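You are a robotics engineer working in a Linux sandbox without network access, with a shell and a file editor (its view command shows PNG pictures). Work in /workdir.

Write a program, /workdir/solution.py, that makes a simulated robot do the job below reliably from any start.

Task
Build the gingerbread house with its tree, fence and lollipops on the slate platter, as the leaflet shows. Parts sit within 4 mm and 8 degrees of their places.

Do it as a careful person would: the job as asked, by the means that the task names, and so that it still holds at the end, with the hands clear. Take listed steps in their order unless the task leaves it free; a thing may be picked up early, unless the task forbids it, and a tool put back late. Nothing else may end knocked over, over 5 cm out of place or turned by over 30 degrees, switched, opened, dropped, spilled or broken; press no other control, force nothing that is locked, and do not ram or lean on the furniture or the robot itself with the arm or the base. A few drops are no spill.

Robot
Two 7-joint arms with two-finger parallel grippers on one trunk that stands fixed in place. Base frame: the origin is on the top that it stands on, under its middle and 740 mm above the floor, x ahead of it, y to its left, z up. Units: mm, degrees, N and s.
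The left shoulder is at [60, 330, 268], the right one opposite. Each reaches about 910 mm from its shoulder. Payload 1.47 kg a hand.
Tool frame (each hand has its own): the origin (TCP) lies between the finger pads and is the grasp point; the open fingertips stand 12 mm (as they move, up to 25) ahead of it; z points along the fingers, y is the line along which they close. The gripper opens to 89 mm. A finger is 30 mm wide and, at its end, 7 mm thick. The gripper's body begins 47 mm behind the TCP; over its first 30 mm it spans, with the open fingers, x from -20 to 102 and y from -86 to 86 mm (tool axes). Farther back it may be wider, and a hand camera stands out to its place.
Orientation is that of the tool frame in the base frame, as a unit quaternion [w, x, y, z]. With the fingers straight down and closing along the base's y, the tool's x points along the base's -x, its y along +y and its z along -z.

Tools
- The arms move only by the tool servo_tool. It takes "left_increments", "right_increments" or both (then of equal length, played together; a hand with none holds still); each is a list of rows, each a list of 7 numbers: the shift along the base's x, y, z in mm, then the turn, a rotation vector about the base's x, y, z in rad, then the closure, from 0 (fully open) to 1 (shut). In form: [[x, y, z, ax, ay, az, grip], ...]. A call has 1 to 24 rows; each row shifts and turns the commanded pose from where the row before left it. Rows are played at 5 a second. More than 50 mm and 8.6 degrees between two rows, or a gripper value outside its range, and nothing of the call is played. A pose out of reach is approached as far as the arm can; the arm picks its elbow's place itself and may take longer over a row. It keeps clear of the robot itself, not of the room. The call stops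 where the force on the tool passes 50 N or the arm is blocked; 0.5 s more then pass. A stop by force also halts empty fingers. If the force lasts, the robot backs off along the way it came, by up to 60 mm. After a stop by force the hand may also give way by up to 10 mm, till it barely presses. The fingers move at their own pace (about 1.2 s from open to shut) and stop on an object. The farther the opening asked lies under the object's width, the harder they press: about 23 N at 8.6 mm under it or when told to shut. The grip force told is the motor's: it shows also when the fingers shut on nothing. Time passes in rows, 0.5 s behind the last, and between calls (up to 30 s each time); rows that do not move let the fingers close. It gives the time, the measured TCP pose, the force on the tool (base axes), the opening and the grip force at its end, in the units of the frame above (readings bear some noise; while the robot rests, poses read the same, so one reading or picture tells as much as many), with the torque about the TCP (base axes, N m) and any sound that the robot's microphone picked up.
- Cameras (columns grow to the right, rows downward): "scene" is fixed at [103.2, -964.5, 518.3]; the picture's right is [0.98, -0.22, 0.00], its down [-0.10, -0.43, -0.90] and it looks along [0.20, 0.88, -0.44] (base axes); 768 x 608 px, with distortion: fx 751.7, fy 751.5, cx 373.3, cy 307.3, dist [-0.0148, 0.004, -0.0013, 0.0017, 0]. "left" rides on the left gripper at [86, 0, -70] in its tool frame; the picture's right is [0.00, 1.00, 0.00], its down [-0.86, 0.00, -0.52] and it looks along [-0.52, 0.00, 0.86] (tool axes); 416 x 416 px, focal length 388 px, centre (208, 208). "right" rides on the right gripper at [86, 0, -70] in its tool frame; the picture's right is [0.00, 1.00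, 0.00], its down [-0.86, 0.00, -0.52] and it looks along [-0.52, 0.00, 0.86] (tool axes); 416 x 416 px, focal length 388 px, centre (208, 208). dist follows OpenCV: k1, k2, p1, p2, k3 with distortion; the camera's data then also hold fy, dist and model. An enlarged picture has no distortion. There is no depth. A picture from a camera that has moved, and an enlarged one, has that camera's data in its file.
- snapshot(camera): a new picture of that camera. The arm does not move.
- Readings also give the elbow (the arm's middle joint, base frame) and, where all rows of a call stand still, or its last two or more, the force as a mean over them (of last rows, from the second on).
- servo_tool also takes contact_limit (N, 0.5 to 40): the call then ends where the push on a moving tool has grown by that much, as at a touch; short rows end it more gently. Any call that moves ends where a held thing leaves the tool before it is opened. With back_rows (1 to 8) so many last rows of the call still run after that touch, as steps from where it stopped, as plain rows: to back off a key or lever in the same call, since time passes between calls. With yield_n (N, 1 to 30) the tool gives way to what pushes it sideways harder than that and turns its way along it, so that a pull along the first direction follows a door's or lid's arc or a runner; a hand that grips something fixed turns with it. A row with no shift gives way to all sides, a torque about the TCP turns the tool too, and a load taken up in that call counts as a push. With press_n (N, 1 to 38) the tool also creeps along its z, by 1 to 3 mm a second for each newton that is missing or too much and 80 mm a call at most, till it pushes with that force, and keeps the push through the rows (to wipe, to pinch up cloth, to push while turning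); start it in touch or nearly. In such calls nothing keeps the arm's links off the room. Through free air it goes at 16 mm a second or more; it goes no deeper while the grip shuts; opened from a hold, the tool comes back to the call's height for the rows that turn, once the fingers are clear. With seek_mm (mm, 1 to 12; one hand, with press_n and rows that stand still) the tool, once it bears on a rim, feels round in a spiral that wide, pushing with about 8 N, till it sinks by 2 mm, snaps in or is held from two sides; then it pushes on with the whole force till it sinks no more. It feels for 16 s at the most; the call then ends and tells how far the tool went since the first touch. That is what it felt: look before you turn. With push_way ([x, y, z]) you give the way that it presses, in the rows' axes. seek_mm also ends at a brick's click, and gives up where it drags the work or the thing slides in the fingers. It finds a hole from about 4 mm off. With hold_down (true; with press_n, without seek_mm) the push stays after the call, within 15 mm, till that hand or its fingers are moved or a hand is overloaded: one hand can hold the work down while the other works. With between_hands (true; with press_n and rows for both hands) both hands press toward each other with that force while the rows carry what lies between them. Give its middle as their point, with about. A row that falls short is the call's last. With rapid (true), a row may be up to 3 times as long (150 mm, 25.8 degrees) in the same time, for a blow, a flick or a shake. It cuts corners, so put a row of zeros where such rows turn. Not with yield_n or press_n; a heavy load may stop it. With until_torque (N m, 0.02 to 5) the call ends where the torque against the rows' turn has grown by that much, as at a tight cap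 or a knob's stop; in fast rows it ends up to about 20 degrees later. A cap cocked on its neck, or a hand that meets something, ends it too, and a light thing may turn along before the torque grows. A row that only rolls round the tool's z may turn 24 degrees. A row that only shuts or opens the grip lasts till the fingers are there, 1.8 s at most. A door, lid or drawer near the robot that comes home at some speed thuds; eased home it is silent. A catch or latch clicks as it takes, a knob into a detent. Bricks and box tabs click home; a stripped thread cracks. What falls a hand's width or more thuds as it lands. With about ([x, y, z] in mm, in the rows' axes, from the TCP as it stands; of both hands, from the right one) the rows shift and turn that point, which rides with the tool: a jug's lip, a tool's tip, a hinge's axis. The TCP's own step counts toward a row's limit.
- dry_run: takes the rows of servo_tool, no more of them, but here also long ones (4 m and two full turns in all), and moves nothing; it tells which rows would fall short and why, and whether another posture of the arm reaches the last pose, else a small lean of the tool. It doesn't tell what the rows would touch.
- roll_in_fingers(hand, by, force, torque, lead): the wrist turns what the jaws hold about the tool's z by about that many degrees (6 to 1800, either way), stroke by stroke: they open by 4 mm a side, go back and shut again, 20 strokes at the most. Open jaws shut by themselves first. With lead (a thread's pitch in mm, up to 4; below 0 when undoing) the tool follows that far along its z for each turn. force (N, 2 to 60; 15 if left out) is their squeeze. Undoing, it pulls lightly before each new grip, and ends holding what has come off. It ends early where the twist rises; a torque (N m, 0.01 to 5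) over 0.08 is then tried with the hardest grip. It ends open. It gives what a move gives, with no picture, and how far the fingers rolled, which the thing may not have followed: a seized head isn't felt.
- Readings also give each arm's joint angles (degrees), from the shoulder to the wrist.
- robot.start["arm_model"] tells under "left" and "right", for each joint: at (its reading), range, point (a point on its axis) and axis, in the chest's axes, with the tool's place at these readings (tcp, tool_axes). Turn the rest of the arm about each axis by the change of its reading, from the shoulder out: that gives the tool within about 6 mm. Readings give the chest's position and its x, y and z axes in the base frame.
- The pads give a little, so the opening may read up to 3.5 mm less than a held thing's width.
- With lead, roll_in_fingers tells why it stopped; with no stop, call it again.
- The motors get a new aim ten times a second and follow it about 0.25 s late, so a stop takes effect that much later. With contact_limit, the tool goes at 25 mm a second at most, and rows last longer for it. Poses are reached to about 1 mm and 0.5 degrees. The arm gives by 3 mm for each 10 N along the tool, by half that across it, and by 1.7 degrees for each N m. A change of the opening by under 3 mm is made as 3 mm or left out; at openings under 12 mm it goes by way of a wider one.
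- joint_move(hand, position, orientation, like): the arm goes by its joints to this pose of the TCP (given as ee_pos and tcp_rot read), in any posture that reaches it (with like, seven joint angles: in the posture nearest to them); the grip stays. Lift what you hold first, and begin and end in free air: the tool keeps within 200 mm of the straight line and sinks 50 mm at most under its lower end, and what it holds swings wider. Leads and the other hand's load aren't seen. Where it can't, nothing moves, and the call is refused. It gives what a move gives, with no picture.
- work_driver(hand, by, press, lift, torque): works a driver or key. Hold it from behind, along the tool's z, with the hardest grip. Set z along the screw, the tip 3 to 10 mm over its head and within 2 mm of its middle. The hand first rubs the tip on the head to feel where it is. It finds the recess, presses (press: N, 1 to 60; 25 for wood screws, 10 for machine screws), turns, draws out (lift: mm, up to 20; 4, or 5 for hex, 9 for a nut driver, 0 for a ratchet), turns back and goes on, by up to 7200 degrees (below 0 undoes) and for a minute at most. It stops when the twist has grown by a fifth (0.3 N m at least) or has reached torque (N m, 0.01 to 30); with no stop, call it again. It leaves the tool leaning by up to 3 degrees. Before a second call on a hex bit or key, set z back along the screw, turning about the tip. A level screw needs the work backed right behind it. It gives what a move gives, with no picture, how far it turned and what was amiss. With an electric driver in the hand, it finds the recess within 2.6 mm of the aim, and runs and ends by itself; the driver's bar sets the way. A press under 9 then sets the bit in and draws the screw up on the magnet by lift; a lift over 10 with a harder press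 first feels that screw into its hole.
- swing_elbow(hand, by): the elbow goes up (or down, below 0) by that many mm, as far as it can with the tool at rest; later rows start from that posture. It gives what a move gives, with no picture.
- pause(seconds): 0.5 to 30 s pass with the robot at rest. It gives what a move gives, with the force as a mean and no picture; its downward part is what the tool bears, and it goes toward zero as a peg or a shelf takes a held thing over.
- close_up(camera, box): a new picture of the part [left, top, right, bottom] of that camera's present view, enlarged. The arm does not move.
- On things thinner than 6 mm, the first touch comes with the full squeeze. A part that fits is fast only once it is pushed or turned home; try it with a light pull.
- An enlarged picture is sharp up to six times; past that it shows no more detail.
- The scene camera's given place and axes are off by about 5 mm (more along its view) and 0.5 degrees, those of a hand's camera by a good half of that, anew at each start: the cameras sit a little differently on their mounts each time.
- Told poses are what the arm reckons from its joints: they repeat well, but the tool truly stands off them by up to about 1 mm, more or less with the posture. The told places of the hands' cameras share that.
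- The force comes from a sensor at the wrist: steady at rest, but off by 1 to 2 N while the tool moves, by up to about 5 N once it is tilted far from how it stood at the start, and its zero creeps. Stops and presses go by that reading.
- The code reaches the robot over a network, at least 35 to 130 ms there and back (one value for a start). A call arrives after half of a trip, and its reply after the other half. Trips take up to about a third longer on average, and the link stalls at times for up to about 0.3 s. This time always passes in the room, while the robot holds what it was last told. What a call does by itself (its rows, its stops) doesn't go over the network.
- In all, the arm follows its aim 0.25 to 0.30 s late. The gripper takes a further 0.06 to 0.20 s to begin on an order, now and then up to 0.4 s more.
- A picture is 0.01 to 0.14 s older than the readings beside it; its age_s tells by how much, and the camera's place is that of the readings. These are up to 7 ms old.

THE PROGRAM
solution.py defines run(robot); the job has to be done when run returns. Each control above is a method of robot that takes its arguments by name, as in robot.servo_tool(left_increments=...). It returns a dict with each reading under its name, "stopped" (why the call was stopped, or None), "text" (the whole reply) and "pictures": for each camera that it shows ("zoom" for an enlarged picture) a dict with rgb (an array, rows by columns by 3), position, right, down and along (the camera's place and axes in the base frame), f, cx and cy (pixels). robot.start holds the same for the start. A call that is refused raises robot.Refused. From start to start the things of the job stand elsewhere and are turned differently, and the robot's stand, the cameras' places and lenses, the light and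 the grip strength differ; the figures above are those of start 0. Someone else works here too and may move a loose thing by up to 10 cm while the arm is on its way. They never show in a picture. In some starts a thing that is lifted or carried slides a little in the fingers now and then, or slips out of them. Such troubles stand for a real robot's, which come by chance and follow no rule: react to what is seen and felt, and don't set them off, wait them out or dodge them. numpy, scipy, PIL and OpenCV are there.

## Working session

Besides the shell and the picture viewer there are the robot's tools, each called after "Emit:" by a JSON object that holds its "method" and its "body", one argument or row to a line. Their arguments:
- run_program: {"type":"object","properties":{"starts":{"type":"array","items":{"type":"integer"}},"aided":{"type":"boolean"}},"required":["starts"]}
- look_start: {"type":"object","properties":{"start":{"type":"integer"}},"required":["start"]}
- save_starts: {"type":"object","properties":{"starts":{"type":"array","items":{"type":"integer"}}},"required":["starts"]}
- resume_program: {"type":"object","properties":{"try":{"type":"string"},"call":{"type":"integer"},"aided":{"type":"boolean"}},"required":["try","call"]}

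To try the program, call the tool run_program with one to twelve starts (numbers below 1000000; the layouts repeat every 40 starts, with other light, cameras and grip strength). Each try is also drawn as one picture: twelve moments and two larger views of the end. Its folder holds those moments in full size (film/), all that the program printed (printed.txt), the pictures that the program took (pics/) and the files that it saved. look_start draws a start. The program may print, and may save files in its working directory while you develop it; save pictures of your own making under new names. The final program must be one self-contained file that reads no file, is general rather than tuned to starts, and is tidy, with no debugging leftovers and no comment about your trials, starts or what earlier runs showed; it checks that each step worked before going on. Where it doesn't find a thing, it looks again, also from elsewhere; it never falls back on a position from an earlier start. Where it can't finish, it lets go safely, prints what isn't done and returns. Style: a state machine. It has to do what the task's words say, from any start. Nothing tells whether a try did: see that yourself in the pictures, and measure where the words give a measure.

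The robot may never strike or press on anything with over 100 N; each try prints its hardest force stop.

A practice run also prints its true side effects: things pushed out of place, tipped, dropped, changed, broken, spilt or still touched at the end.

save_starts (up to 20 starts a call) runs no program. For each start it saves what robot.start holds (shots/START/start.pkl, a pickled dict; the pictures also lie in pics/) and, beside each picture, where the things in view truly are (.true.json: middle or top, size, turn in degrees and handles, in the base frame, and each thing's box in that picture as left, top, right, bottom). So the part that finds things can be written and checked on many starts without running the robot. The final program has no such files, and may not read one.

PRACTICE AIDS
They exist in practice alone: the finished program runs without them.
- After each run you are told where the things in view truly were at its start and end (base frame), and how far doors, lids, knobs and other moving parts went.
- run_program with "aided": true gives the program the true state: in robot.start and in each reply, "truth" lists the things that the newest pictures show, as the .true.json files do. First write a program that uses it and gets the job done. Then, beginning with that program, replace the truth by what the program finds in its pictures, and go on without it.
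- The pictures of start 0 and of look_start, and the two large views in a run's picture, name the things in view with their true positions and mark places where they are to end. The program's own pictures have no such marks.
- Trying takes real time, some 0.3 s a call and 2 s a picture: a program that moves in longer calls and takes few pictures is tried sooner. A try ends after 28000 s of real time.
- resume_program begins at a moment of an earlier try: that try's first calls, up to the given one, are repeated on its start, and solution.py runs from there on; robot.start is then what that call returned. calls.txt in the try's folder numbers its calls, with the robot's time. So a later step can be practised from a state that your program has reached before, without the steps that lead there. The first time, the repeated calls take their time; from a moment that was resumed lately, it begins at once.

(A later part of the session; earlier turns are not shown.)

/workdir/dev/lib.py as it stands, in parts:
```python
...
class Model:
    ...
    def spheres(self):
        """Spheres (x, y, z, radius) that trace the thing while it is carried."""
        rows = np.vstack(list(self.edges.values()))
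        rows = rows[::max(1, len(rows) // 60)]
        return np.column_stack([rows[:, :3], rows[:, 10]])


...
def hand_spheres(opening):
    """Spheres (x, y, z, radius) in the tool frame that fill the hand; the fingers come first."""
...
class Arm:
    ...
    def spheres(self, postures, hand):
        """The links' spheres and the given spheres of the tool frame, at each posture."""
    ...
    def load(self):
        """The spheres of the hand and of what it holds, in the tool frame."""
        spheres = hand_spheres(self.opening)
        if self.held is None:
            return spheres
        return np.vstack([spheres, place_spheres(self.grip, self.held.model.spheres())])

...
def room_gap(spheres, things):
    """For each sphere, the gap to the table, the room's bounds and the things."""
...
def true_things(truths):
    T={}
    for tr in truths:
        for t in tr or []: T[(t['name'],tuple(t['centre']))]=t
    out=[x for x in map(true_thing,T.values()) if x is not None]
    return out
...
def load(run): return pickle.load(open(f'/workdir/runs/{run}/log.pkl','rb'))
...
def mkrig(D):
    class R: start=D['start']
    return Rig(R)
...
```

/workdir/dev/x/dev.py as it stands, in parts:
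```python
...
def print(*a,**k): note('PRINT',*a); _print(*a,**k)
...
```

```bash
cd /workdir; grep -v "^.\{10\}   fit#" runs/025_start2/notes.txt | head -60; echo; head -70 runs/025_start2/notes.txt | cut -c1-220
```

```text
  53  132 survey  cpu 54
  53  132 == right wall right cost 0.4 width 6 
  59  163 PRINT right wall: the part is not where it was
  73  191    fallen#8 back gable (array([359.3, 208.7,  52.9]), array([ 0.9, -0. ,  0.4]), array([-0.4,  0. ,  0.9])) cpu 2
  73  191    fallen#9 door gable None cpu 3
  73  191    fallen#10 candy stick None cpu 3
  93  236 search  cpu 15
  93  236 == right wall left cost 1.7 width 6 
 100  252 pick open 5.2 squeeze 23.7 cpu 0
 118  274 insert open 5.2 squeeze 23.6 misfit 0.5 0.6 cpu 0
 124  280 check  misfit 0.6 0.5 cpu 0
 124  280 == left wall right cost 2.8 width 6 
 131  292 pick open 18.0 squeeze 0.1 cpu 0
 131  292 PRINT left wall: the fingers did not get to the part
 147  322 == left wall left cost 2.8 width 6 
 153  333 pick open 18.0 squeeze 0.1 cpu 0
 153  333 PRINT left wall: the fingers did not get to the part
 168  360    fallen#27 candy stick None cpu 4
 191  403 search  cpu 9
 191  403 == left wall left cost 2.8 width 6 
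 197  417 pick open 18.0 squeeze 0.1 cpu 0
 197  417 PRINT left wall: the fingers did not get to the part
 212  445    fallen#34 candy stick None cpu 4
 232  484 search  cpu 9
 232  484 == left wall left cost 2.8 width 6 
 238  496 pick open 18.0 squeeze 0.0 cpu 0
 238  496 PRINT left wall: the fingers did not get to the part
 253  522 == left wall right cost 2.9 width 6 
 261  537 pick open 18.0 squeeze 0.0 cpu 0
 261  537 PRINT left wall: the fingers did not get to the part
 277  566    fallen#47 candy stick None cpu 3
 297  608 search  cpu 9
 297  608 == left wall left cost 2.9 width 6 
 303  619 pick open 18.0 squeeze 0.0 cpu 0
 303  619 PRINT left wall: the fingers did not get to the part
 318  646    fallen#53 candy stick None cpu 3
 338  685 search  cpu 9
 338  685 == left wall right cost 2.8 width 6 
 345  699 pick open 18.0 squeeze 0.0 cpu 0
 345  699 PRINT left wall: the fingers did not get to the part
 361  729    fallen#59 candy stick None cpu 4
 381  768 search  cpu 10
 381  768 == left wall left cost 2.6 width 6 
 387  782 pick open 18.0 squeeze 0.1 cpu 0
 387  782 PRINT left wall: the fingers did not get to the part
 402  811    fallen#65 candy stick None cpu 4
 422  851 search  cpu 10
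 422  851 == left wall right cost 2.6 width 6 
 429  866 pick open 18.0 squeeze 0.1 cpu 0
 429  866 PRINT left wall: the fingers did not get to the part
 445  896    fallen#71 candy stick None cpu 4
 465  935 search  cpu 10
 465  935 == left wall left cost 2.5 width 6 
 471  949 pick open 18.0 squeeze 0.0 cpu 0
 471  949 PRINT left wall: the fingers did not get to the part
 486  977    fallen#77 candy stick None cpu 4
 506 1015 search  cpu 9
 506 1015 PRINT Not done: left wall, back gable, door gable, left roof, right roof, candy stick, forked tree, pointed tree, fence, left lollipop, right lollipop.

  39   79    fit#0 [6, 7, 8, 9] P m0.93/5592 [ 0.1 -3.2] 
  53  132 survey  cpu 54
  53  132 == right wall right cost 0.4 width 6 
  59  163    fit#1 [14] wall m0.33/117 [ 0.1  1.7 -0. ] [-0.   0.2  6.6] 
  59  163 PRINT right wall: the part is not where it was
  73  191    fit#2 [15, 16, 17, 18] P m0.78/1328 [-0.4 -0.7] 
  73  191    fit#3 [15, 16, 17, 18] wall ra m0.87/627 [-1.  -1.3  0. ] [0.  0.  0.1] 
  73  191    fit#4 [15, 16, 17, 18] garden  m0.92/74 [ 0.3 -0.6  0. ] [0.  0.  0.1] 
  73  191    fit#5 [15, 16, 17, 18] door ga m0.21/646 [0.3 2.4 0.4] [-2.1  3.  -0. ] 
  73  191    fit#6 [15, 16, 17, 18] back ga m0.04/598 [ 0.6 -0.1  0.2] [ 0.2 -0.1 -1.5] 
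  73  191    fit#7 [15, 16, 17, 18] candy s m0.34/243 [-0.  -0.2  0.4] [ 0.3 -0.1  0. ] 
  73  191    fallen#8 back gable (array([359.3, 208.7,  52.9]), array([ 0.9, -0. ,  0.4]), array([-0.4,  0. ,  0.9])) cpu 2
  73  191    fallen#9 door gable None cpu 3
  73  191    fallen#10 candy stick None cpu 3
  93  236 search  cpu 15
  93  236 == right wall left cost 1.7 width 6 
  97  246    fit#11 [25] wall m0.61/199 [-1.5 -0.1  0. ] [ 0.  -0.  -0.5] 
 100  252 pick open 5.2 squeeze 23.7 cpu 0
 108  263    fit#12 [26, 27] P m0.96/644 [0.  1.1] | wall m0.91/251 [ 0.6 -0.3 -0.4] [0.1 0.  0. ] 
 113  268    fit#13 [28, 29] P m0.95/561 [0.  0.1] | wall m0.91/289 [-0.1 -0.1  0.1] [-0.4  0.   0.1] 
 118  274    fit#14 [30, 31] P m0.98/527 [0.  0.1] | wall m0.77/292 [-0.1 -0.1 -0.2] [-0.4  0.1 -0.2] 
 118  274 insert open 5.2 squeeze 23.6 misfit 0.5 0.6 cpu 0
 124  280    fit#15 [32, 33] P m0.97/731 [ 0.  -0.1] | wall m0.89/427 [-0.  -0.3  0.1] [-0.4  0.2  0.2] 
 124  280 check  misfit 0.6 0.5 cpu 0
 124  280 == left wall right cost 2.8 width 6 
 129  289    fit#16 [34] wall m0.80/181 [-0.3 -0.9 -0.1] [ 0.   1.  -0.5] 
 131  292 pick open 18.0 squeeze 0.1 cpu 0
 131  292 PRINT left wall: the fingers did not get to the part
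 147  322    fit#17 [35, 36, 37, 38] P m0.73/951 [-0.2 -1.2] 
 147  322    fit#18 [35, 36, 37, 38] wall ra m0.89/793 [-1.8 -1.2 -0.1] [ 0.   0.  -0.4] 
 147  322    fit#19 [35, 36, 37, 38] garden  m0.93/51 [-0.5 -0.5  0. ] [0. 0. 0.] 
 147  322    fit#20 [35, 36, 37, 38] candy s m0.37/254 [-0.2 -0.2  0.6] [ 0.3 -0.1 -0.3] 
 147  322 == left wall left cost 2.8 width 6 
 151  330    fit#21 [39] wall m0.76/205 [-0.7  0.2 -0. ] [0.1 0.4 0.2] 
 153  333 pick open 18.0 squeeze 0.1 cpu 0
 153  333 PRINT left wall: the fingers did not get to the part
 168  360    fit#22 [40, 41, 42, 43] P m0.75/1080 [-0.1 -0. ] 
 168  360    fit#23 [40, 41, 42, 43] wall ra m0.88/766 [-1.8 -0.8 -0.1] [-0.   0.  -0.4] 
 168  360    fit#24 [40, 41, 42, 43] garden  m0.91/65 [ 0.6 -0.6  0. ] [ 0.   0.  -0.1] 
 168  360    fit#25 [40, 41, 42, 43] back ga m0.46/583 [ 0.9 -0.1 -0. ] [-1.  -0.5  0.9] 
 168  360    fit#26 [40, 41, 42, 43] candy s m0.29/107 [-0.4 -0.   0.3] [ 0.5 -0.1  0.1] 
 168  360    fallen#27 candy stick None cpu 4
 191  403 search  cpu 9
 191  403 == left wall left cost 2.8 width 6 
 195  414    fit#28 [50] wall m0.58/110 [-0.4 -0.6  0. ] [ 0.1 -0.3  1.1] 
 197  417 pick open 18.0 squeeze 0.1 cpu 0
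 197  417 PRINT left wall: the fingers did not get to the part
 212  445    fit#29 [51, 52, 53, 54] P m0.73/1107 [ 0.1 -0.1] 
 212  445    fit#30 [51, 52, 53, 54] wall ra m0.89/762 [-1.9 -0.7 -0.1] [ 0.   0.  -0.4] 
 212  445    fit#31 [51, 52, 53, 54] garden  m0.91/66 [-0.1 -0.8  0. ] [0. 0. 0.] 
 212  445    fit#32 [51, 52, 53, 54] back ga m0.49/516 [1.  0.1 0.1] [-0.6 -0.8  0.7] 
 212  445    fit#33 [51, 52, 53, 54] candy s m0.27/101 [-0.  -0.1  0.2] [ 1.1 -0.2  0.7] 
 212  445    fallen#34 candy stick None cpu 4
 232  484 search  cpu 9
 232  484 == left wall left cost 2.8 width 6 
 236  492    fit#35 [61] wall m0.81/189 [-0.4  0.3  0. ] [ 0.2  0.2 -0.1] 
 238  496 pick open 18.0 squeeze 0.0 cpu 0
 238  496 PRINT left wall: the fingers did not get to the part
 253  522    fit#36 [62, 63, 64, 65] P m0.74/1080 [-0.1  0.1] 
 253  522    fit#37 [62, 63, 64, 65] wall ra m0.91/763 [-2.  -0.3 -0.1] [ 0.   0.  -0.3] 
 253  522    fit#38 [62, 63, 64, 65] garden  m0.94/64 [ 0.2 -0.6  0. ] [0. 0. 0.] 
 253  522    fit#39 [62, 63, 64, 65] back ga m0.49/556 [ 1.5  2.7 -0.9] [-1.9 -0.6  0.3] 
 253  522    fit#40 [62, 63, 64, 65] candy s m0.35/88 [-0.2 -0.1  0.3] [ 0.6 -0.1  0.2] 
 253  522 == left wall right cost 2.9 width 6 
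 259  533    fit#41 [66] wall m0.62/98 [0.  0.6 0. ] [-0.  -0.1  0.9] 
 261  537 pick open 18.0 squeeze 0.0 cpu 0
 261  537 PRINT left wall: the fingers did not get to the part
 277  566    fit#42 [67, 68, 69, 70] P m0.74/1069 [-0.  -0.1] 
 277  566    fit#43 [67, 68, 69, 70] wall ra m0.90/762 [-2.   0.  -0.1] [-0.   0.  -0.4] 
 277  566    fit#44 [67, 68, 69, 70] garden  m0.93/64 [ 0.5 -0.7  0. ] [0.  0.  0.1] 
```

```bash
cd /workdir; ls runs/025_start2 runs/025_start2/film; cat dev/x/common.py dev/x/viz.py dev/x/truth.py dev/vf.py dev/showlog.py
```

```text
runs/025_start2:
calls.txt
film
film.png
log.pkl
notes.txt
pics
printed.txt
solution.py

runs/025_start2/film:
00_0s.png
01_28s.png
02_65s.png
03_103s.png
04_191s.png
05_242s.png
06_338s.png
07_420s.png
08_580s.png
09_718s.png
10_935s.png
11_1015s.png
import pickle, time
class Rec:
    def __init__(s,robot): s._r=robot; s.start=robot.start; s.Refused=robot.Refused; s.calls=[]
    def __getattr__(s,n):
        f=getattr(s._r,n)
        def g(**a):
            try: r=f(**a)
            except s.Refused as e: s.calls.append((n,a,str(e))); raise
            s.calls.append((n,a,{k:v for k,v in r.items() if k not in('pictures','truth')})); return r
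        return g
class Dev:
    def __init__(s,robot):
        robot=Rec(robot); s.robot=robot; s.rig=Rig(robot); s.log=[]
        s.things=fixtures()+[Thing("leaflet",shift(420,-100,0)@turn(Y,36)),Thing("leaflet",shift(420,-400,0)@turn(Y,36))]
    def save(s): pickle.dump(dict(start=s.robot.start,log=s.log,calls=s.robot.calls),open('log.pkl','wb'))
    def shoot(s,arm,name,box=None,rest=True):
        rig=s.rig
        if rest: rig.rest()
        r=s.robot.snapshot(camera=arm.side) if box is None else s.robot.close_up(camera=arm.side,box=box)
        p=list(r['pictures'].values())[0]
        s.log.append(dict(name=name,side=arm.side,picture=p,truth=r.get('truth'),tools={k:a.tool for k,a in rig.arms.items()},joints={k:a.joints for k,a in rig.arms.items()},openings={k:a.opening for k,a in rig.arms.items()},
            things=[(t.kind,t.pose.copy(),t.place) for t in s.things],held={k:(None if a.held is None else s.things.index(a.held),a.grip) for k,a in rig.arms.items()}))
        return r.get('truth') or []
    def free(s): return [t for t in s.things if all(t is not a.held for a in s.rig.arms.values())]
    def view(s,arm,target,points,opts,name,half=None):
        rig=s.rig
        c,q=plan_view(arm,points,opts,s.free(),rig.other_volume(arm),[a.held for a in rig.arms.values() if a.held is not None])
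        if q is None: print('[no view]',end=''); return []
        rig.travel(arm,q,s.free())
        box=None
        if half:
            d=np.linalg.norm((arm.tool@CAMERA_MOUNT)[:3,3]-target); h=int(np.clip(388*half/d,35,208)); box=[208-h,208-h,208+h,208+h]
        return s.shoot(arm,name,box)
    def survey(s):
        rig=s.rig
        for a in rig.arms.values(): rig.park(a,s.things)
        trs=[]
        for side,spots in (("left",[(200,110),(440,90)]),("right",[(200,-190),(440,-200),(440,-500),(210,-520)])):
            arm=rig.arms[side]
            for x,y in spots: trs.append(s.view(arm,None,np.array([[x,y,200.]]),[(0,aiming((x,y,0),490,0,90 if x<300 else 85))],'survey'))
            rig.park(arm,s.things)
        s.things[:]=fixtures()+true_things(trs)
        s.P=[t for t in s.things if t.kind=='platter'][0]
import pickle,time,glob,sys
np.set_printoptions(precision=2,suppress=True,linewidth=170)
def load(run): return pickle.load(open(f'/workdir/runs/{run}/log.pkl','rb'))
def mkview(D,i,rig):
    l=D['log'][i]
    for s,a in rig.arms.items(): a.tool,a.joints,a.opening,a.held=l['tools'][s],l['joints'][s],l['openings'][s],None
    arm=rig.arms[l['side']]
    v=View(l['picture'],arm,rig.arms.values()); v.name=l['name']; v.i=i
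    return v
def mkrig(D):
    class R: start=D['start']
    return Rig(R)
def draw(view,show,things,scale=2,label=''):
    im=cv2.resize(np.clip(view.rgb,0,255).astype(np.uint8)[:,:,::-1],None,fx=scale,fy=scale,interpolation=cv2.INTER_CUBIC)
    for t in show:
        for c in t.model.edges:
            p,n=open_outline(view,t,c,things)
            if not len(p): continue
            o,s,px=edge_offsets(view,c,p,n,1.5)
            for q,oo,ss in zip(view.project(p),o,s):
                col=(0,255,0) if ss>0.2 and abs(oo)<0.5+0.6*px else (0,200,255) if ss>0.2 else (255,0,255)
                cv2.circle(im,tuple(np.round(((q+0.5)*scale-0.5)*16).astype(int)),16,col,-1,cv2.LINE_AA,4)
    cv2.putText(im,label,(3,14),0,0.5,(255,255,0),1)
    return im
def sheet(ims,c,f='/workdir/dev/m1.png'):
    ims=list(ims)
    while len(ims)%c: ims.append(np.zeros_like(ims[0]))
    cv2.imwrite(f,np.vstack([np.hstack(ims[i:i+c]) for i in range(0,len(ims),c)]))
def err(a,b):
    d=inverse(a)@b
    return np.concatenate([d[:3,3],np.degrees(Rotation.from_matrix(d[:3,:3]).as_rotvec())])
KINDS={'slate platter':'platter','gingerbread side wall':'wall','gingerbread door gable':'door gable','gingerbread back gable':'back gable','gingerbread roof panel':'roof','striped candy stick':'candy stick','forked tree biscuit':'forked tree','pointed tree biscuit':'pointed tree','fence biscuit':'fence','orange lollipop':'lollipop','gingerbread leaflet':'leaflet','wall biscuit holder':'wall rack','garden biscuit holder':'garden rack'}
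def true_thing(t):
    k=KINDS.get(t['name'])
    if k is None: return None
    c=np.array(t['centre'],float); yaw=t['yaw']
    if k in('platter','wall rack','garden rack'): pose=shift(c[0],c[1],0)@turn(Z,yaw+90)
    elif k=='leaflet': pose=shift(c[0],c[1],0)@turn(Z,yaw+90)@shift(-96)@turn(Y,36)
    elif k=='roof': pose=shift(c[0],c[1],3)@turn(Z,yaw+90)@turn(X,90)
    elif k=='candy stick': pose=z_along(heading(yaw+90),c)
    elif k=='lollipop':
        h=heading(yaw-90); s=np.clip((9.5-c[2])/16.5,-.99,.99) if c[2]>7 else np.sin(np.radians(10))
        pose=z_along(h*np.sqrt(1-s*s)+s*Z,[*(c+16.5*h)[:2],9.5])
    else: pose=shift(c[0],c[1],round(t['foot_top_z'][0]))@turn(Z,yaw)
    th=Thing(k,pose); th.truth=t
    return th
def true_things(truths):
    T={}
    for tr in truths:
        for t in tr or []: T[(t['name'],tuple(t['centre']))]=t
    out=[x for x in map(true_thing,T.values()) if x is not None]
    return out
def fixtures():
    return [Thing('trunk',np.eye(4)),Thing('arm foot',shift(60,330,0)),Thing('arm foot',shift(60,-330,0))]
def way_of(kind,goal):
    return -goal[:3,1] if kind=='roof' else -Z
def restore(D,i):
    l=D['log'][i]
    class R: start=D['start']
    rig=Rig(R)
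    things=[]
    for k,p,pl in l.get('things',[]):
        t=Thing('wall rack' if k=='rack' else k,p); t.place=pl; things.append(t)
    for s,a in rig.arms.items():
        a.tool,a.joints,a.opening=l['tools'][s],l['joints'][s],l['openings'][s]
        if 'held' in l and l['held'][s][0] is not None: a.held,a.grip=things[l['held'][s][0]],l['held'][s][1]
    return rig,things,l
from lib import *
# vf.py RUN SCALE COLS fit numbers...
D=load(sys.argv[1]); rig=mkrig(D); ims=[]
for n in map(int,sys.argv[4:]):
    F=D['fits'][n]; T=[Thing(k,p) for k,p in F['things']]
    for i,p in zip(F['views'],F['poses']):
        v=mkview(D,i,rig); v.pose=p
        ims.append(draw(v,T[:F['n']],T,float(sys.argv[2]),'#%d %d %s'%(n,i,v.name)))
sheet(ims,int(sys.argv[3]))
import sys,pickle,cv2,numpy as np,re
ims=[]
name=sys.argv[1]
for f in sys.argv[3:]:
    L=pickle.load(open(f'/workdir/runs/{f}/log.pkl','rb'))['log']
    for i,l in enumerate(L):
        if re.search(name,l['name']):
            im=l['picture']['rgb'][:,:,::-1].copy()
            cv2.putText(im,f"{f[-7:]} {i} {l['name']}",(3,14),0,0.45,(255,255,0),1); ims.append(im)
c=int(sys.argv[2])
while len(ims)%c: ims.append(np.zeros_like(ims[0]))
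cv2.imwrite('/workdir/dev/m1.png',np.vstack([np.hstack(ims[i:i+c]) for i in range(0,len(ims),c)]))
print(len(ims))
```

```bash
cd /workdir/dev; python3 - <<'E'
from lib import *
D=load('025_start2')
for i,l in enumerate(D['log'][:20]):
    tr=[(t['name'][12:22],t['centre'],t.get('yaw'),t.get('tilt')) for t in l['truth'] or [] if 'gable' in t['name'] or 'side wall' in t['name']]
    print(i,l['name'],l['call'],tr)
E
python3 - <<'E'
import pickle,cv2,numpy as np
L=pickle.load(open('/workdir/runs/025_start2/log.pkl','rb'))['log']
ims=[L[i]['picture']['rgb'][:,:,::-1].copy() for i in (10,11,14,15,16,17,18,25)]
cv2.imwrite('/workdir/dev/m1.png',np.vstack([np.hstack(ims[:4]),np.hstack(ims[4:])]))
E
sed -n 50,62p /workdir/runs/025_start2/calls.txt | cut -c1-250
```

```text
0 survey  4 [('side wall', [284.0, 198.0, 36.0], -90.0, 0), ('side wall', [322.0, 198.0, 36.0], -90.0, 0), ('door gable', [360.0, 198.0, 52.0], -90.0, 0), ('back gable', [398.0, 199.0, 52.0], -90.0, 0)]
1 survey  7 [('side wall', [284.0, 198.0, 36.0], -90.0, 0), ('side wall', [322.0, 198.0, 36.0], -90.0, 0), ('door gable', [360.0, 198.0, 52.0], -90.0, 0), ('back gable', [398.0, 199.0, 52.0], -90.0, 0)]
2 survey  11 [('side wall', [284.0, 198.0, 36.0], -90.0, 0), ('side wall', [322.0, 198.0, 36.0], -90.0, 0), ('door gable', [360.0, 198.0, 52.0], -90.0, 0), ('back gable', [398.0, 199.0, 52.0], -90.0, 0)]
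3 survey  14 [('side wall', [284.0, 198.0, 36.0], -90.0, 0), ('side wall', [322.0, 198.0, 36.0], -90.0, 0), ('door gable', [360.0, 198.0, 52.0], -90.0, 0), ('back gable', [398.0, 199.0, 52.0], -90.0, 0)]
4 survey  17 [('side wall', [284.0, 198.0, 36.0], -90.0, 0), ('side wall', [322.0, 198.0, 36.0], -90.0, 0), ('door gable', [360.0, 198.0, 52.0], -90.0, 0), ('back gable', [398.0, 199.0, 52.0], -90.0, 0)]
5 survey  20 [('side wall', [284.0, 198.0, 36.0], -90.0, 0), ('side wall', [322.0, 198.0, 36.0], -90.0, 0), ('door gable', [360.0, 198.0, 52.0], -90.0, 0), ('back gable', [398.0, 199.0, 52.0], -90.0, 0)]
6 survey  24 [('side wall', [284.0, 198.0, 36.0], -90.0, 0), ('side wall', [322.0, 198.0, 36.0], -90.0, 0), ('door gable', [360.0, 198.0, 52.0], -90.0, 0), ('back gable', [398.0, 199.0, 52.0], -90.0, 0)]
7 survey  30 [('side wall', [283.0, 198.0, 36.0], -89.0, 11), ('side wall', [321.0, 194.0, 36.0], -89.0, 11), ('door gable', [348.0, 193.0, 51.0], -89.0, 11), ('back gable', [361.0, 209.0, 50.0], -90.0, 21)]
8 survey  35 [('side wall', [283.0, 198.0, 36.0], -89.0, 11), ('side wall', [321.0, 194.0, 36.0], -89.0, 11), ('door gable', [348.0, 193.0, 51.0], -89.0, 11), ('back gable', [361.0, 209.0, 50.0], -90.0, 21)]
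9 survey  38 [('side wall', [283.0, 198.0, 36.0], -89.0, 11), ('side wall', [321.0, 194.0, 36.0], -89.0, 11), ('door gable', [348.0, 193.0, 51.0], -89.0, 11), ('back gable', [361.0, 209.0, 50.0], -90.0, 21)]
10 survey  42 [('side wall', [283.0, 198.0, 36.0], -89.0, 11), ('side wall', [321.0, 194.0, 36.0], -89.0, 11), ('door gable', [348.0, 193.0, 51.0], -89.0, 11), ('back gable', [361.0, 209.0, 50.0], -90.0, 21)]
11 survey  45 [('side wall', [283.0, 198.0, 36.0], -89.0, 11), ('side wall', [321.0, 194.0, 36.0], -89.0, 11), ('door gable', [348.0, 193.0, 51.0], -89.0, 11), ('back gable', [361.0, 209.0, 50.0], -90.0, 21)]
12 survey  50 [('side wall', [283.0, 198.0, 36.0], -89.0, 11), ('side wall', [321.0, 194.0, 36.0], -89.0, 11), ('door gable', [348.0, 193.0, 51.0], -89.0, 11), ('back gable', [361.0, 209.0, 50.0], -90.0, 21)]
13 survey  53 [('side wall', [283.0, 198.0, 36.0], -89.0, 11), ('side wall', [321.0, 194.0, 36.0], -89.0, 11), ('door gable', [348.0, 193.0, 51.0], -89.0, 11), ('back gable', [361.0, 209.0, 50.0], -90.0, 21)]
14 approach right wall 59 [('side wall', [283.0, 198.0, 36.0], -89.0, 11), ('side wall', [321.0, 194.0, 36.0], -89.0, 11), ('door gable', [348.0, 193.0, 51.0], -89.0, 11), ('back gable', [361.0, 209.0, 50.0], -90.0, 21)]
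15 search right wall 64 [('side wall', [283.0, 198.0, 36.0], -89.0, 11), ('side wall', [321.0, 194.0, 36.0], -89.0, 11), ('door gable', [348.0, 193.0, 51.0], -89.0, 11), ('back gable', [361.0, 209.0, 50.0], -90.0, 21)]
16 search right wall 67 [('side wall', [283.0, 198.0, 36.0], -89.0, 11), ('side wall', [321.0, 194.0, 36.0], -89.0, 11), ('door gable', [348.0, 193.0, 51.0], -89.0, 11), ('back gable', [361.0, 209.0, 50.0], -90.0, 21)]
17 search right wall 70 [('side wall', [283.0, 198.0, 36.0], -89.0, 11), ('side wall', [321.0, 194.0, 36.0], -89.0, 11), ('door gable', [348.0, 193.0, 51.0], -89.0, 11), ('back gable', [361.0, 209.0, 50.0], -90.0, 21)]
18 search right wall 73 [('side wall', [283.0, 198.0, 36.0], -89.0, 11), ('side wall', [321.0, 194.0, 36.0], -89.0, 11), ('door gable', [348.0, 193.0, 51.0], -89.0, 11), ('back gable', [361.0, 209.0, 50.0], -90.0, 21)]
19 search right wall 76 [('side wall', [283.0, 198.0, 36.0], -89.0, 11), ('side wall', [321.0, 194.0, 36.0], -89.0, 11), ('door gable', [348.0, 193.0, 51.0], -89.0, 11), ('back gable', [361.0, 209.0, 50.0], -90.0, 21)]
50 127.7 s snapshot
51 130.1 s joint_move
52 131.5 s pause
53 131.6 s snapshot
54 155.6 s joint_move
55 157.5 s servo_tool
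56 159.7 s joint_move
57 161.8 s joint_move
58 163.2 s pause
59 163.3 s snapshot
60 166.1 s joint_move
61 168.9 s joint_move
62 172.7 s joint_move
```

```bash
cd /workdir/dev; python3 - <<'E'
from lib import *
D=load('025_start2'); rig=mkrig(D)
T=true_things([D['log'][0]['truth']])
T=[t for t in T if 'gable' in t.kind or t.kind=='wall']
arm=rig.arms['left']; prev=None
for i,(n,a,r) in enumerate(D['calls'][:34]):
    if isinstance(r,str): print(i+1,n,'REF'); continue
    q=np.array(r['left_joint angles']) if 'left_joint angles' in r else None
    if q is not None and prev is not None and np.abs(q-prev).max()>1:
        body,hand=arm.spheres(np.linspace(prev,q,40),hand_spheres(89))
        print(i+1,n,a.get('hand'),r['left_ee_pos'],'gap hand %.1f body %.1f'%(room_gap(hand,T).min(),room_gap(body[:,2:],T).min()),r['left_contact_force'])
    if q is not None: prev=q
E
```

```text
2 joint_move left [236.8, 109.7, 385.5] gap hand 156.1 body 75.5 [0.6, -0.3, -0.2]
5 joint_move left [444.0, 89.9, 387.7] gap hand 100.5 body 76.2 [0.7, -0.3, -0.3]
8 joint_move left [359.5, 380.3, 400.1] gap hand 40.1 body 40.6 [0.0, 0.1, 0.2]
22 joint_move left [293.6, -2.5, 196.2] gap hand 40.7 body 40.9 [0.1, -0.5, 0.2]
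25 joint_move left [293.7, -86.1, 195.8] gap hand 145.4 body 117.0 [0.0, -0.2, 0.2]
27 joint_move left [206.8, 178.9, 73.4] gap hand -4.3 body 49.6 [0.9, -3.3, 10.7]
28 joint_move left [293.8, -86.1, 196.0] gap hand -2.7 body 49.6 [0.0, -0.1, 0.3]
31 joint_move left [359.8, 380.3, 400.1] gap hand 40.2 body 40.5 [-0.2, -0.7, 0.3]
```

View /workdir/dev/m1.png

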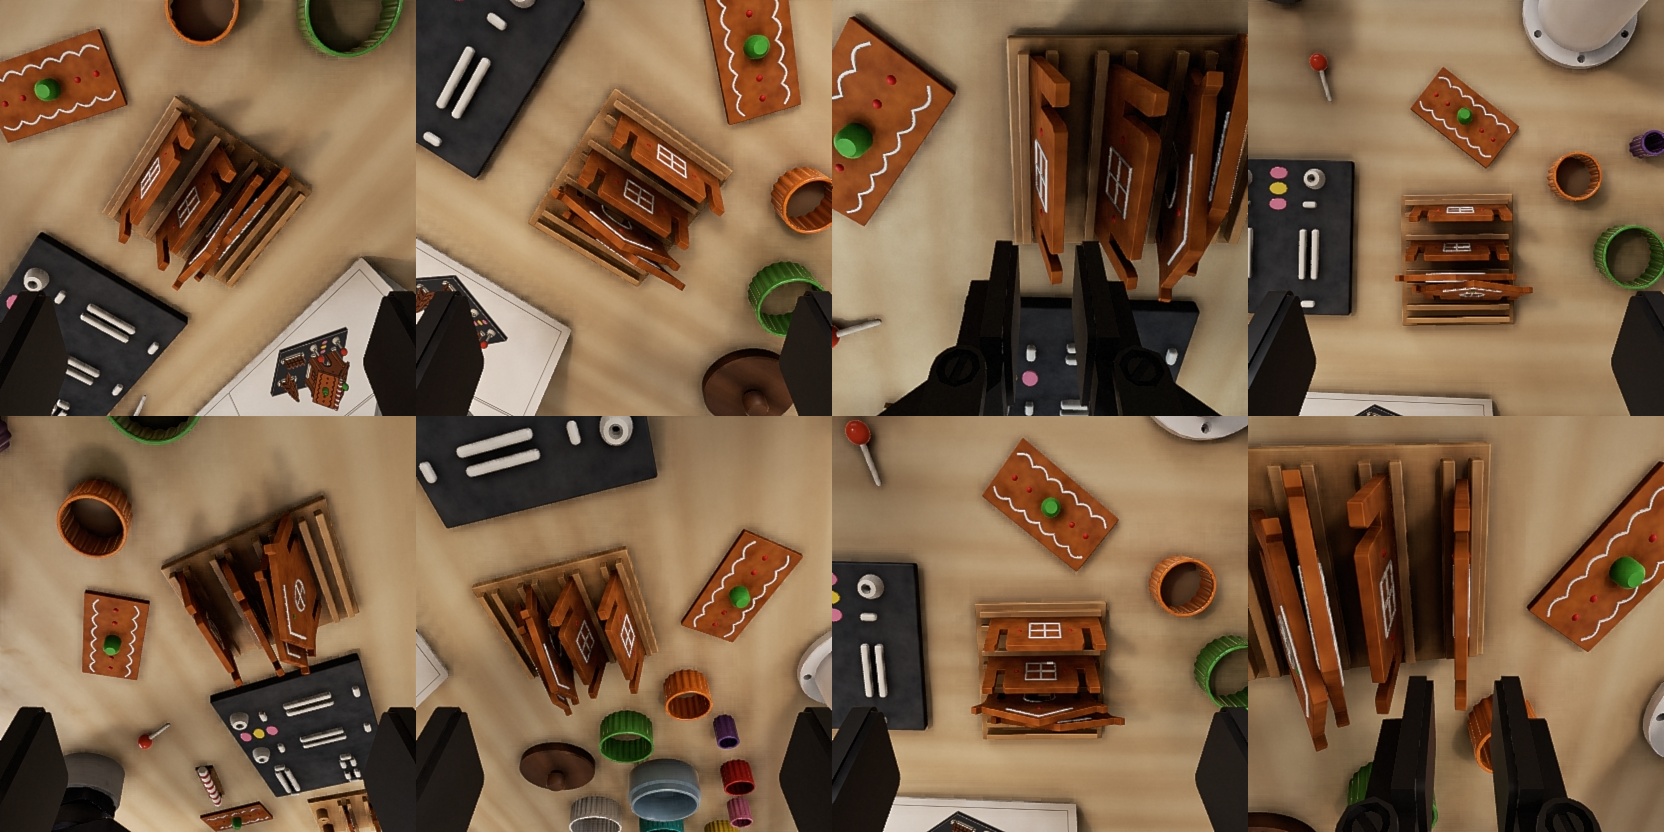

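```bash
cd /workdir/dev; python3 - <<'E'
from lib import *
D=load('025_start2')
for i in range(21,29):
    n,a,r=D['calls'][i]
    print(i+1,n,np.array(a.get('like',[])), np.array(r['left_joint angles']) if not isinstance(r,str) and 'left_joint angles' in r else r if isinstance(r,str) else '')
# how often another posture
for run in ['025_start1','025_start2','025_start4','025_start10']:
    D=load(run); k=0;m=0
    for i,(n,a,r) in enumerate(D['calls']):
        if n=='joint_move':
            m+=1
            if isinstance(r,str): print(run,i+1,'REF',r[:100]); continue
            d=np.array(r[a['hand']+'_joint angles'])-a['like']
            if np.abs(d).max()>8: print(run,i+1,np.array(a['like']).round(),d.round())
    print(run,m)
E
```

```text
22 joint_move [ 18.89  -6.64  35.69 127.3    2.42  64.1  163.  ] [ 15.1  -6.8  39.5 127.    2.8  64.5 162.6]
23 pause [] [ 15.   -6.8  39.4 127.    2.9  64.5 162.5]
24 snapshot [] 
25 joint_move [ 75.64   0.74 -16.95 122.69   6.34  52.89 -55.  ] [ 40.2   0.6  18.5 123.    6.   52.6 -54.8]
26 joint_move [ 75.64   0.74 -16.95 122.69   6.34  52.89 -55.  ] [ 40.2   0.5  18.5 123.    6.   52.6 -54.7]
27 joint_move [ 33.79 -19.7  -15.19 167.91  28.97  54.54 -35.43] [ 33.7 -21.1 -15.  168.2  28.5  54.3 -34.2]
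28 joint_move [ 75.64   0.74 -16.95 122.69   6.34  52.89 -55.  ] [ 65.8   0.7  -7.1 122.7   6.   53.  -54.7]
29 pause [] [ 65.8   0.7  -7.  122.7   6.   52.9 -54.7]
025_start1 232 REF it found no way there; nothing moved
025_start1 233 REF it found no way there; nothing moved
025_start1 235 REF it found no way there; nothing moved
025_start1 394 [ 63.  -3.  23. 132. -32. 119.   9.] [-13.  -1.  13.   0.   0.  -0.  -0.]
025_start1 437 REF it found no way there; nothing moved
025_start1 438 REF it found no way there; nothing moved
025_start1 440 REF it found no way there; nothing moved
025_start1 442 REF it found no way there; nothing moved
025_start1 452 [ 57.   3. -26. 113.  15.  70.  65.] [-10.  -0.  10.  -0.  -1.   0.   0.]
025_start1 137
025_start2 25 [ 76.   1. -17. 123.   6.  53. -55.] [-35.  -0.  35.   0.  -0.  -0.   0.]
025_start2 26 [ 76.   1. -17. 123.   6.  53. -55.] [-35.  -0.  35.   0.  -0.  -0.   0.]
025_start2 28 [ 76.   1. -17. 123.   6.  53. -55.] [-10.  -0.  10.   0.  -0.   0.   0.]
025_start2 182 [-22.   2.   6.  87.  -8. 116. 162.] [ 20.   0. -21.  -0.   0.  -0.  -1.]
025_start2 183 [-22.   2.   6.  87.  -8. 116. 162.] [ 20.   0. -21.  -0.   0.  -0.  -1.]
025_start2 266 [  34.   -5.  -16.  104.    8.  110. -161.] [-9.  0.  9. -0.  0.  0. -1.]
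025_start2 291 [ 15.   5. -39.  85.  -8. 115. 153.] [ 8.  0. -8.  0.  1. -0. -1.]
025_start2 307 [  34.   -5.  -17.  104.    8.  110. -161.] [-8.  0.  8.  0.  0.  0. -1.]
025_start2 350 [  35.   -5.  -17.  104.    8.  110. -161.] [-9.  0.  9. -0.  0.  0. -1.]
025_start2 434 [  35.   -5.  -17.  104.    8.  110. -161.] [-9.  0.  9. -0.  0.  0. -1.]
025_start2 182
025_start4 231 REF it found no way there; nothing moved
025_start4 387 [  39.   -2.   35.  127.  -22.   45. -112.] [ 15.   0. -15.  -0.  -1.   0.   1.]
025_start4 650 REF it found no way there; nothing moved
025_start4 651 REF it found no way there; nothing moved
025_start4 653 REF it found no way there; nothing moved
025_start4 662 REF it found no way there; nothing moved
025_start4 922 REF it found no way there; nothing moved
025_start4 923 REF it found no way there; nothing moved
025_start4 927 REF it found no way there; nothing moved
025_start4 942 [ 97.   3. -22. 148. -54.  65. 157.] [-19.  -0.  19.   0.  -1.   1.   1.]
025_start4 943 [ 97.   3. -22. 148. -54.  65. 157.] [-19.  -0.  19.   0.  -1.   0.   1.]
025_start4 944 [ 92.  -0.  -8. 146. -48.  58. 153.] [-10.  -0.  10.   0.   0.  -0.  -0.]
025_start4 1024 [ 81.  -5.  -2. 121. -10.  63. -97.] [-8. -0.  8.  0.  1. -0. -1.]
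025_start4 1058 [-11.  -1.  67. 114.  -4.  74. -28.] [ 10.   1. -10.  -0.  -1.   0.   0.]
025_start4 1242 [ 76.   2.   3. 139. -52.  53. 114.] [-9.  0.  9. -0. -0.  1.  0.]
025_start4 1328 REF it found no way there; nothing moved
025_start4 1329 REF it found no way there; nothing moved
025_start4 1331 REF it found no way there; nothing moved
025_start4 1333 REF it found no way there; nothing moved
025_start4 1523 REF it found no way there; nothing moved
025_start4 1524 REF it found no way there; nothing moved
025_start4 1526 REF it found no way there; nothing moved
025_start4 1529 [ 50.  37.  54.   7. -14.  89. -38.] [-17. -15. -12.  31.  28. -14.  -5.]
025_start4 1556 REF it found no way there; nothing moved
025_start4 1557 REF it found no way there; nothing moved
025_start4 1565 REF it found no way there; nothing moved
025_start4 1568 [ 38.  35.  29.  21. -17. 120. -14.] [-3. -5. -1. 10.  4. -5.  0.]
025_start4 1573 REF it found no way there; nothing moved
025_start4 1574 REF it found no way there; nothing moved
025_start4 1575 REF it found no way there; nothing moved
025_start4 1577 REF it found no way there; nothing moved
025_start4 1579 REF it found no way there; nothing moved
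025_start4 1595 [ 96.   1. -48. 112.  -0.  66.  48.] [-9. -0.  9.  0. -0. -0. -0.]
025_start4 1606 [ 87.   1. -39. 114.  -0.  65.  48.] [-13.   0.  13.  -0.  -0.   0.   0.]
025_start4 1623 REF it found no way there; nothing moved
025_start4 1624 REF it found no way there; nothing moved
025_start4 1626 REF it found no way there; nothing moved
025_start4 1628 REF it found no way there; nothing moved
025_start4 1633 [ 45.  -3. -30. 115.   0.  82. -41.] [ 8. -0. -8. -0. -0.  0.  0.]
025_start4 528
025_start10 238 [-15.   1.   1. 134.  29.  65. -59.] [-40. -22.  -5.  28. -22. -15.  34.]
025_start10 105
```

```bash
cd /workdir; grep -n "right roof" runs/025_start10/notes.txt | head -3; sed -n '/== right roof/,$p' runs/025_start10/notes.txt | head -60 | cut -c1-200
```

```text
50: 228  398 == right roof right cost 2.2 width 16 
54: 238  415 PRINT right roof: the part has left the fingers
60: 254  445 PRINT right roof: no part is in sight and in reach
 228  398 == right roof right cost 2.2 width 16 
 233  407    fit#28 [63] roof m0.95/174 [-0.5 -0.7  0.1] [0.1 0.4 0. ] 
 236  412 pick open 16.0 squeeze 4.1 cpu 0
 238  415 STOPPED joint_move stopped (right hand): the held thing left the tool; the commanded pose is now the measured one
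 238  415 PRINT right roof: the part has left the fingers
 254  445    fit#29 [64, 65, 66, 67] P m0.94/861 [ 0.7 -0. ] 
 254  445    fit#30 [64, 65, 66, 67] wall ra m0.85/17 [-0.   0.4  0. ] [-0.  0. -0.] 
 254  445    fit#31 [64, 65, 66, 67] garden  m0.90/280 [ 0.9  0.7 -0. ] [-0.  -0.  -0.1] 
 254  445    fallen#32 roof (array([ 148. , -544.1,   -3.3]), array([ 0., -0., -1.]), array([-1. , -0.1, -0. ])) cpu 2
 254  445 choose  cpu 29
 254  445 PRINT right roof: no part is in sight and in reach
 267  502    fit#33 [68, 69, 70, 71] P m0.94/861 [ 0.2 -0. ] 
 267  502    fit#34 [68, 69, 70, 71] wall ra m0.86/18 [-0.   0.4  0. ] [-0.  0. -0.] 
 267  502    fit#35 [68, 69, 70, 71] garden  m0.89/283 [ 1.4  0.3 -0. ] [-0. -0.  0.] 
 267  502 choose  cpu 28
 267  502 PRINT right roof: no part is in sight and in reach
 280  558    fit#36 [72, 73, 74, 75] P m0.94/855 [-0.  0.] 
 280  558    fit#37 [72, 73, 74, 75] wall ra m0.86/18 [-0.   0.4  0. ] [-0.  0. -0.] 
 280  558    fit#38 [72, 73, 74, 75] garden  m0.92/276 [ 0.9  0.5 -0. ] [-0. -0. -0.] 
 280  558 choose  cpu 28
 280  558 PRINT right roof: no part is in sight and in reach
 293  614    fit#39 [76, 77, 78, 79] P m0.93/852 [-0.1  0. ] 
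 293  614    fit#40 [76, 77, 78, 79] wall ra m0.86/18 [-0.   0.4  0. ] [-0.  0. -0.] 
 293  614    fit#41 [76, 77, 78, 79] garden  m0.90/281 [ 1.2  0.5 -0. ] [-0.  -0.  -0.1] 
 293  614 choose  cpu 32
 293  614 PRINT right roof: no part is in sight and in reach
 306  672    fit#42 [80, 81, 82, 83] P m0.94/851 [0.1 0.1] 
 306  672    fit#43 [80, 81, 82, 83] wall ra m0.86/18 [-0.   0.4  0. ] [-0.  0. -0.] 
 306  672    fit#44 [80, 81, 82, 83] garden  m0.94/280 [ 0.9  0.7 -0. ] [-0.  -0.  -0.1] 
 306  672 choose  cpu 32
 306  672 PRINT right roof: no part is in sight and in reach
 319  729    fit#45 [84, 85, 86, 87] P m0.95/851 [-0.1  0. ] 
 319  729    fit#46 [84, 85, 86, 87] wall ra m0.85/17 [-0.   0.5  0. ] [-0.  0. -0.] 
 319  729    fit#47 [84, 85, 86, 87] garden  m0.91/281 [ 0.9  0.8 -0. ] [-0.  -0.  -0.1] 
 319  729 choose  cpu 30
 319  729 PRINT right roof: no part is in sight and in reach
 332  786    fit#48 [88, 89, 90, 91] P m0.94/851 [ 0. -0.] 
 332  786    fit#49 [88, 89, 90, 91] wall ra m0.86/18 [-0.   0.4  0. ] [-0.  0. -0.] 
 332  786    fit#50 [88, 89, 90, 91] garden  m0.89/278 [ 1.   0.7 -0. ] [-0.  -0.  -0.1] 
 332  786 choose  cpu 30
 332  786 PRINT right roof: no part is in sight and in reach
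 345  844    fit#51 [92, 93, 94, 95] P m0.93/854 [-0. -0.] 
 345  844    fit#52 [92, 93, 94, 95] wall ra m0.85/17 [-0.   0.5  0. ] [-0.  0. -0.] 
 345  844    fit#53 [92, 93, 94, 95] garden  m0.92/278 [ 0.9  0.7 -0. ] [-0.  -0.  -0.1] 
 345  844    fit#54 [92, 93, 94, 95] candy s m0.49/268 [-0.   0.1  0.1] [ 0.2  0.  -0.1] 
 345  844 choose  cpu 29
 345  844 PRINT right roof: no part is in sight and in reach
 358  901    fit#55 [96, 97, 98, 99] P m0.93/854 [-0. -0.] 
 358  901    fit#56 [96, 97, 98, 99] wall ra m0.86/18 [-0.   0.4  0. ] [-0.  0. -0.] 
 358  901    fit#57 [96, 97, 98, 99] garden  m0.94/280 [ 0.9  0.8 -0. ] [-0.  -0.  -0.1] 
 358  901    fit#58 [96, 97, 98, 99] candy s m0.47/259 [ 0.   0.  -0.1] [-0.1 -0.   0.2] 
 358  901 choose  cpu 31
 358  901 PRINT right roof: no part is in sight and in reach
 371  958    fit#59 [100, 101, 102, 103] P m0.94/859 [-0.1  0.1] 
 371  958    fit#60 [100, 101, 102, 103] wall ra m0.85/17 [-0.   0.5  0. ] [-0.  0. -0.] 
 371  958    fit#61 [100, 101, 102, 103] garden  m0.93/280 [ 0.8  0.8 -0. ] [-0.  -0.  -0.2] 
 372  962 PRINT Not done: right roof, candy stick, forked tree, pointed tree, fence, left lollipop, right lollipop.
```

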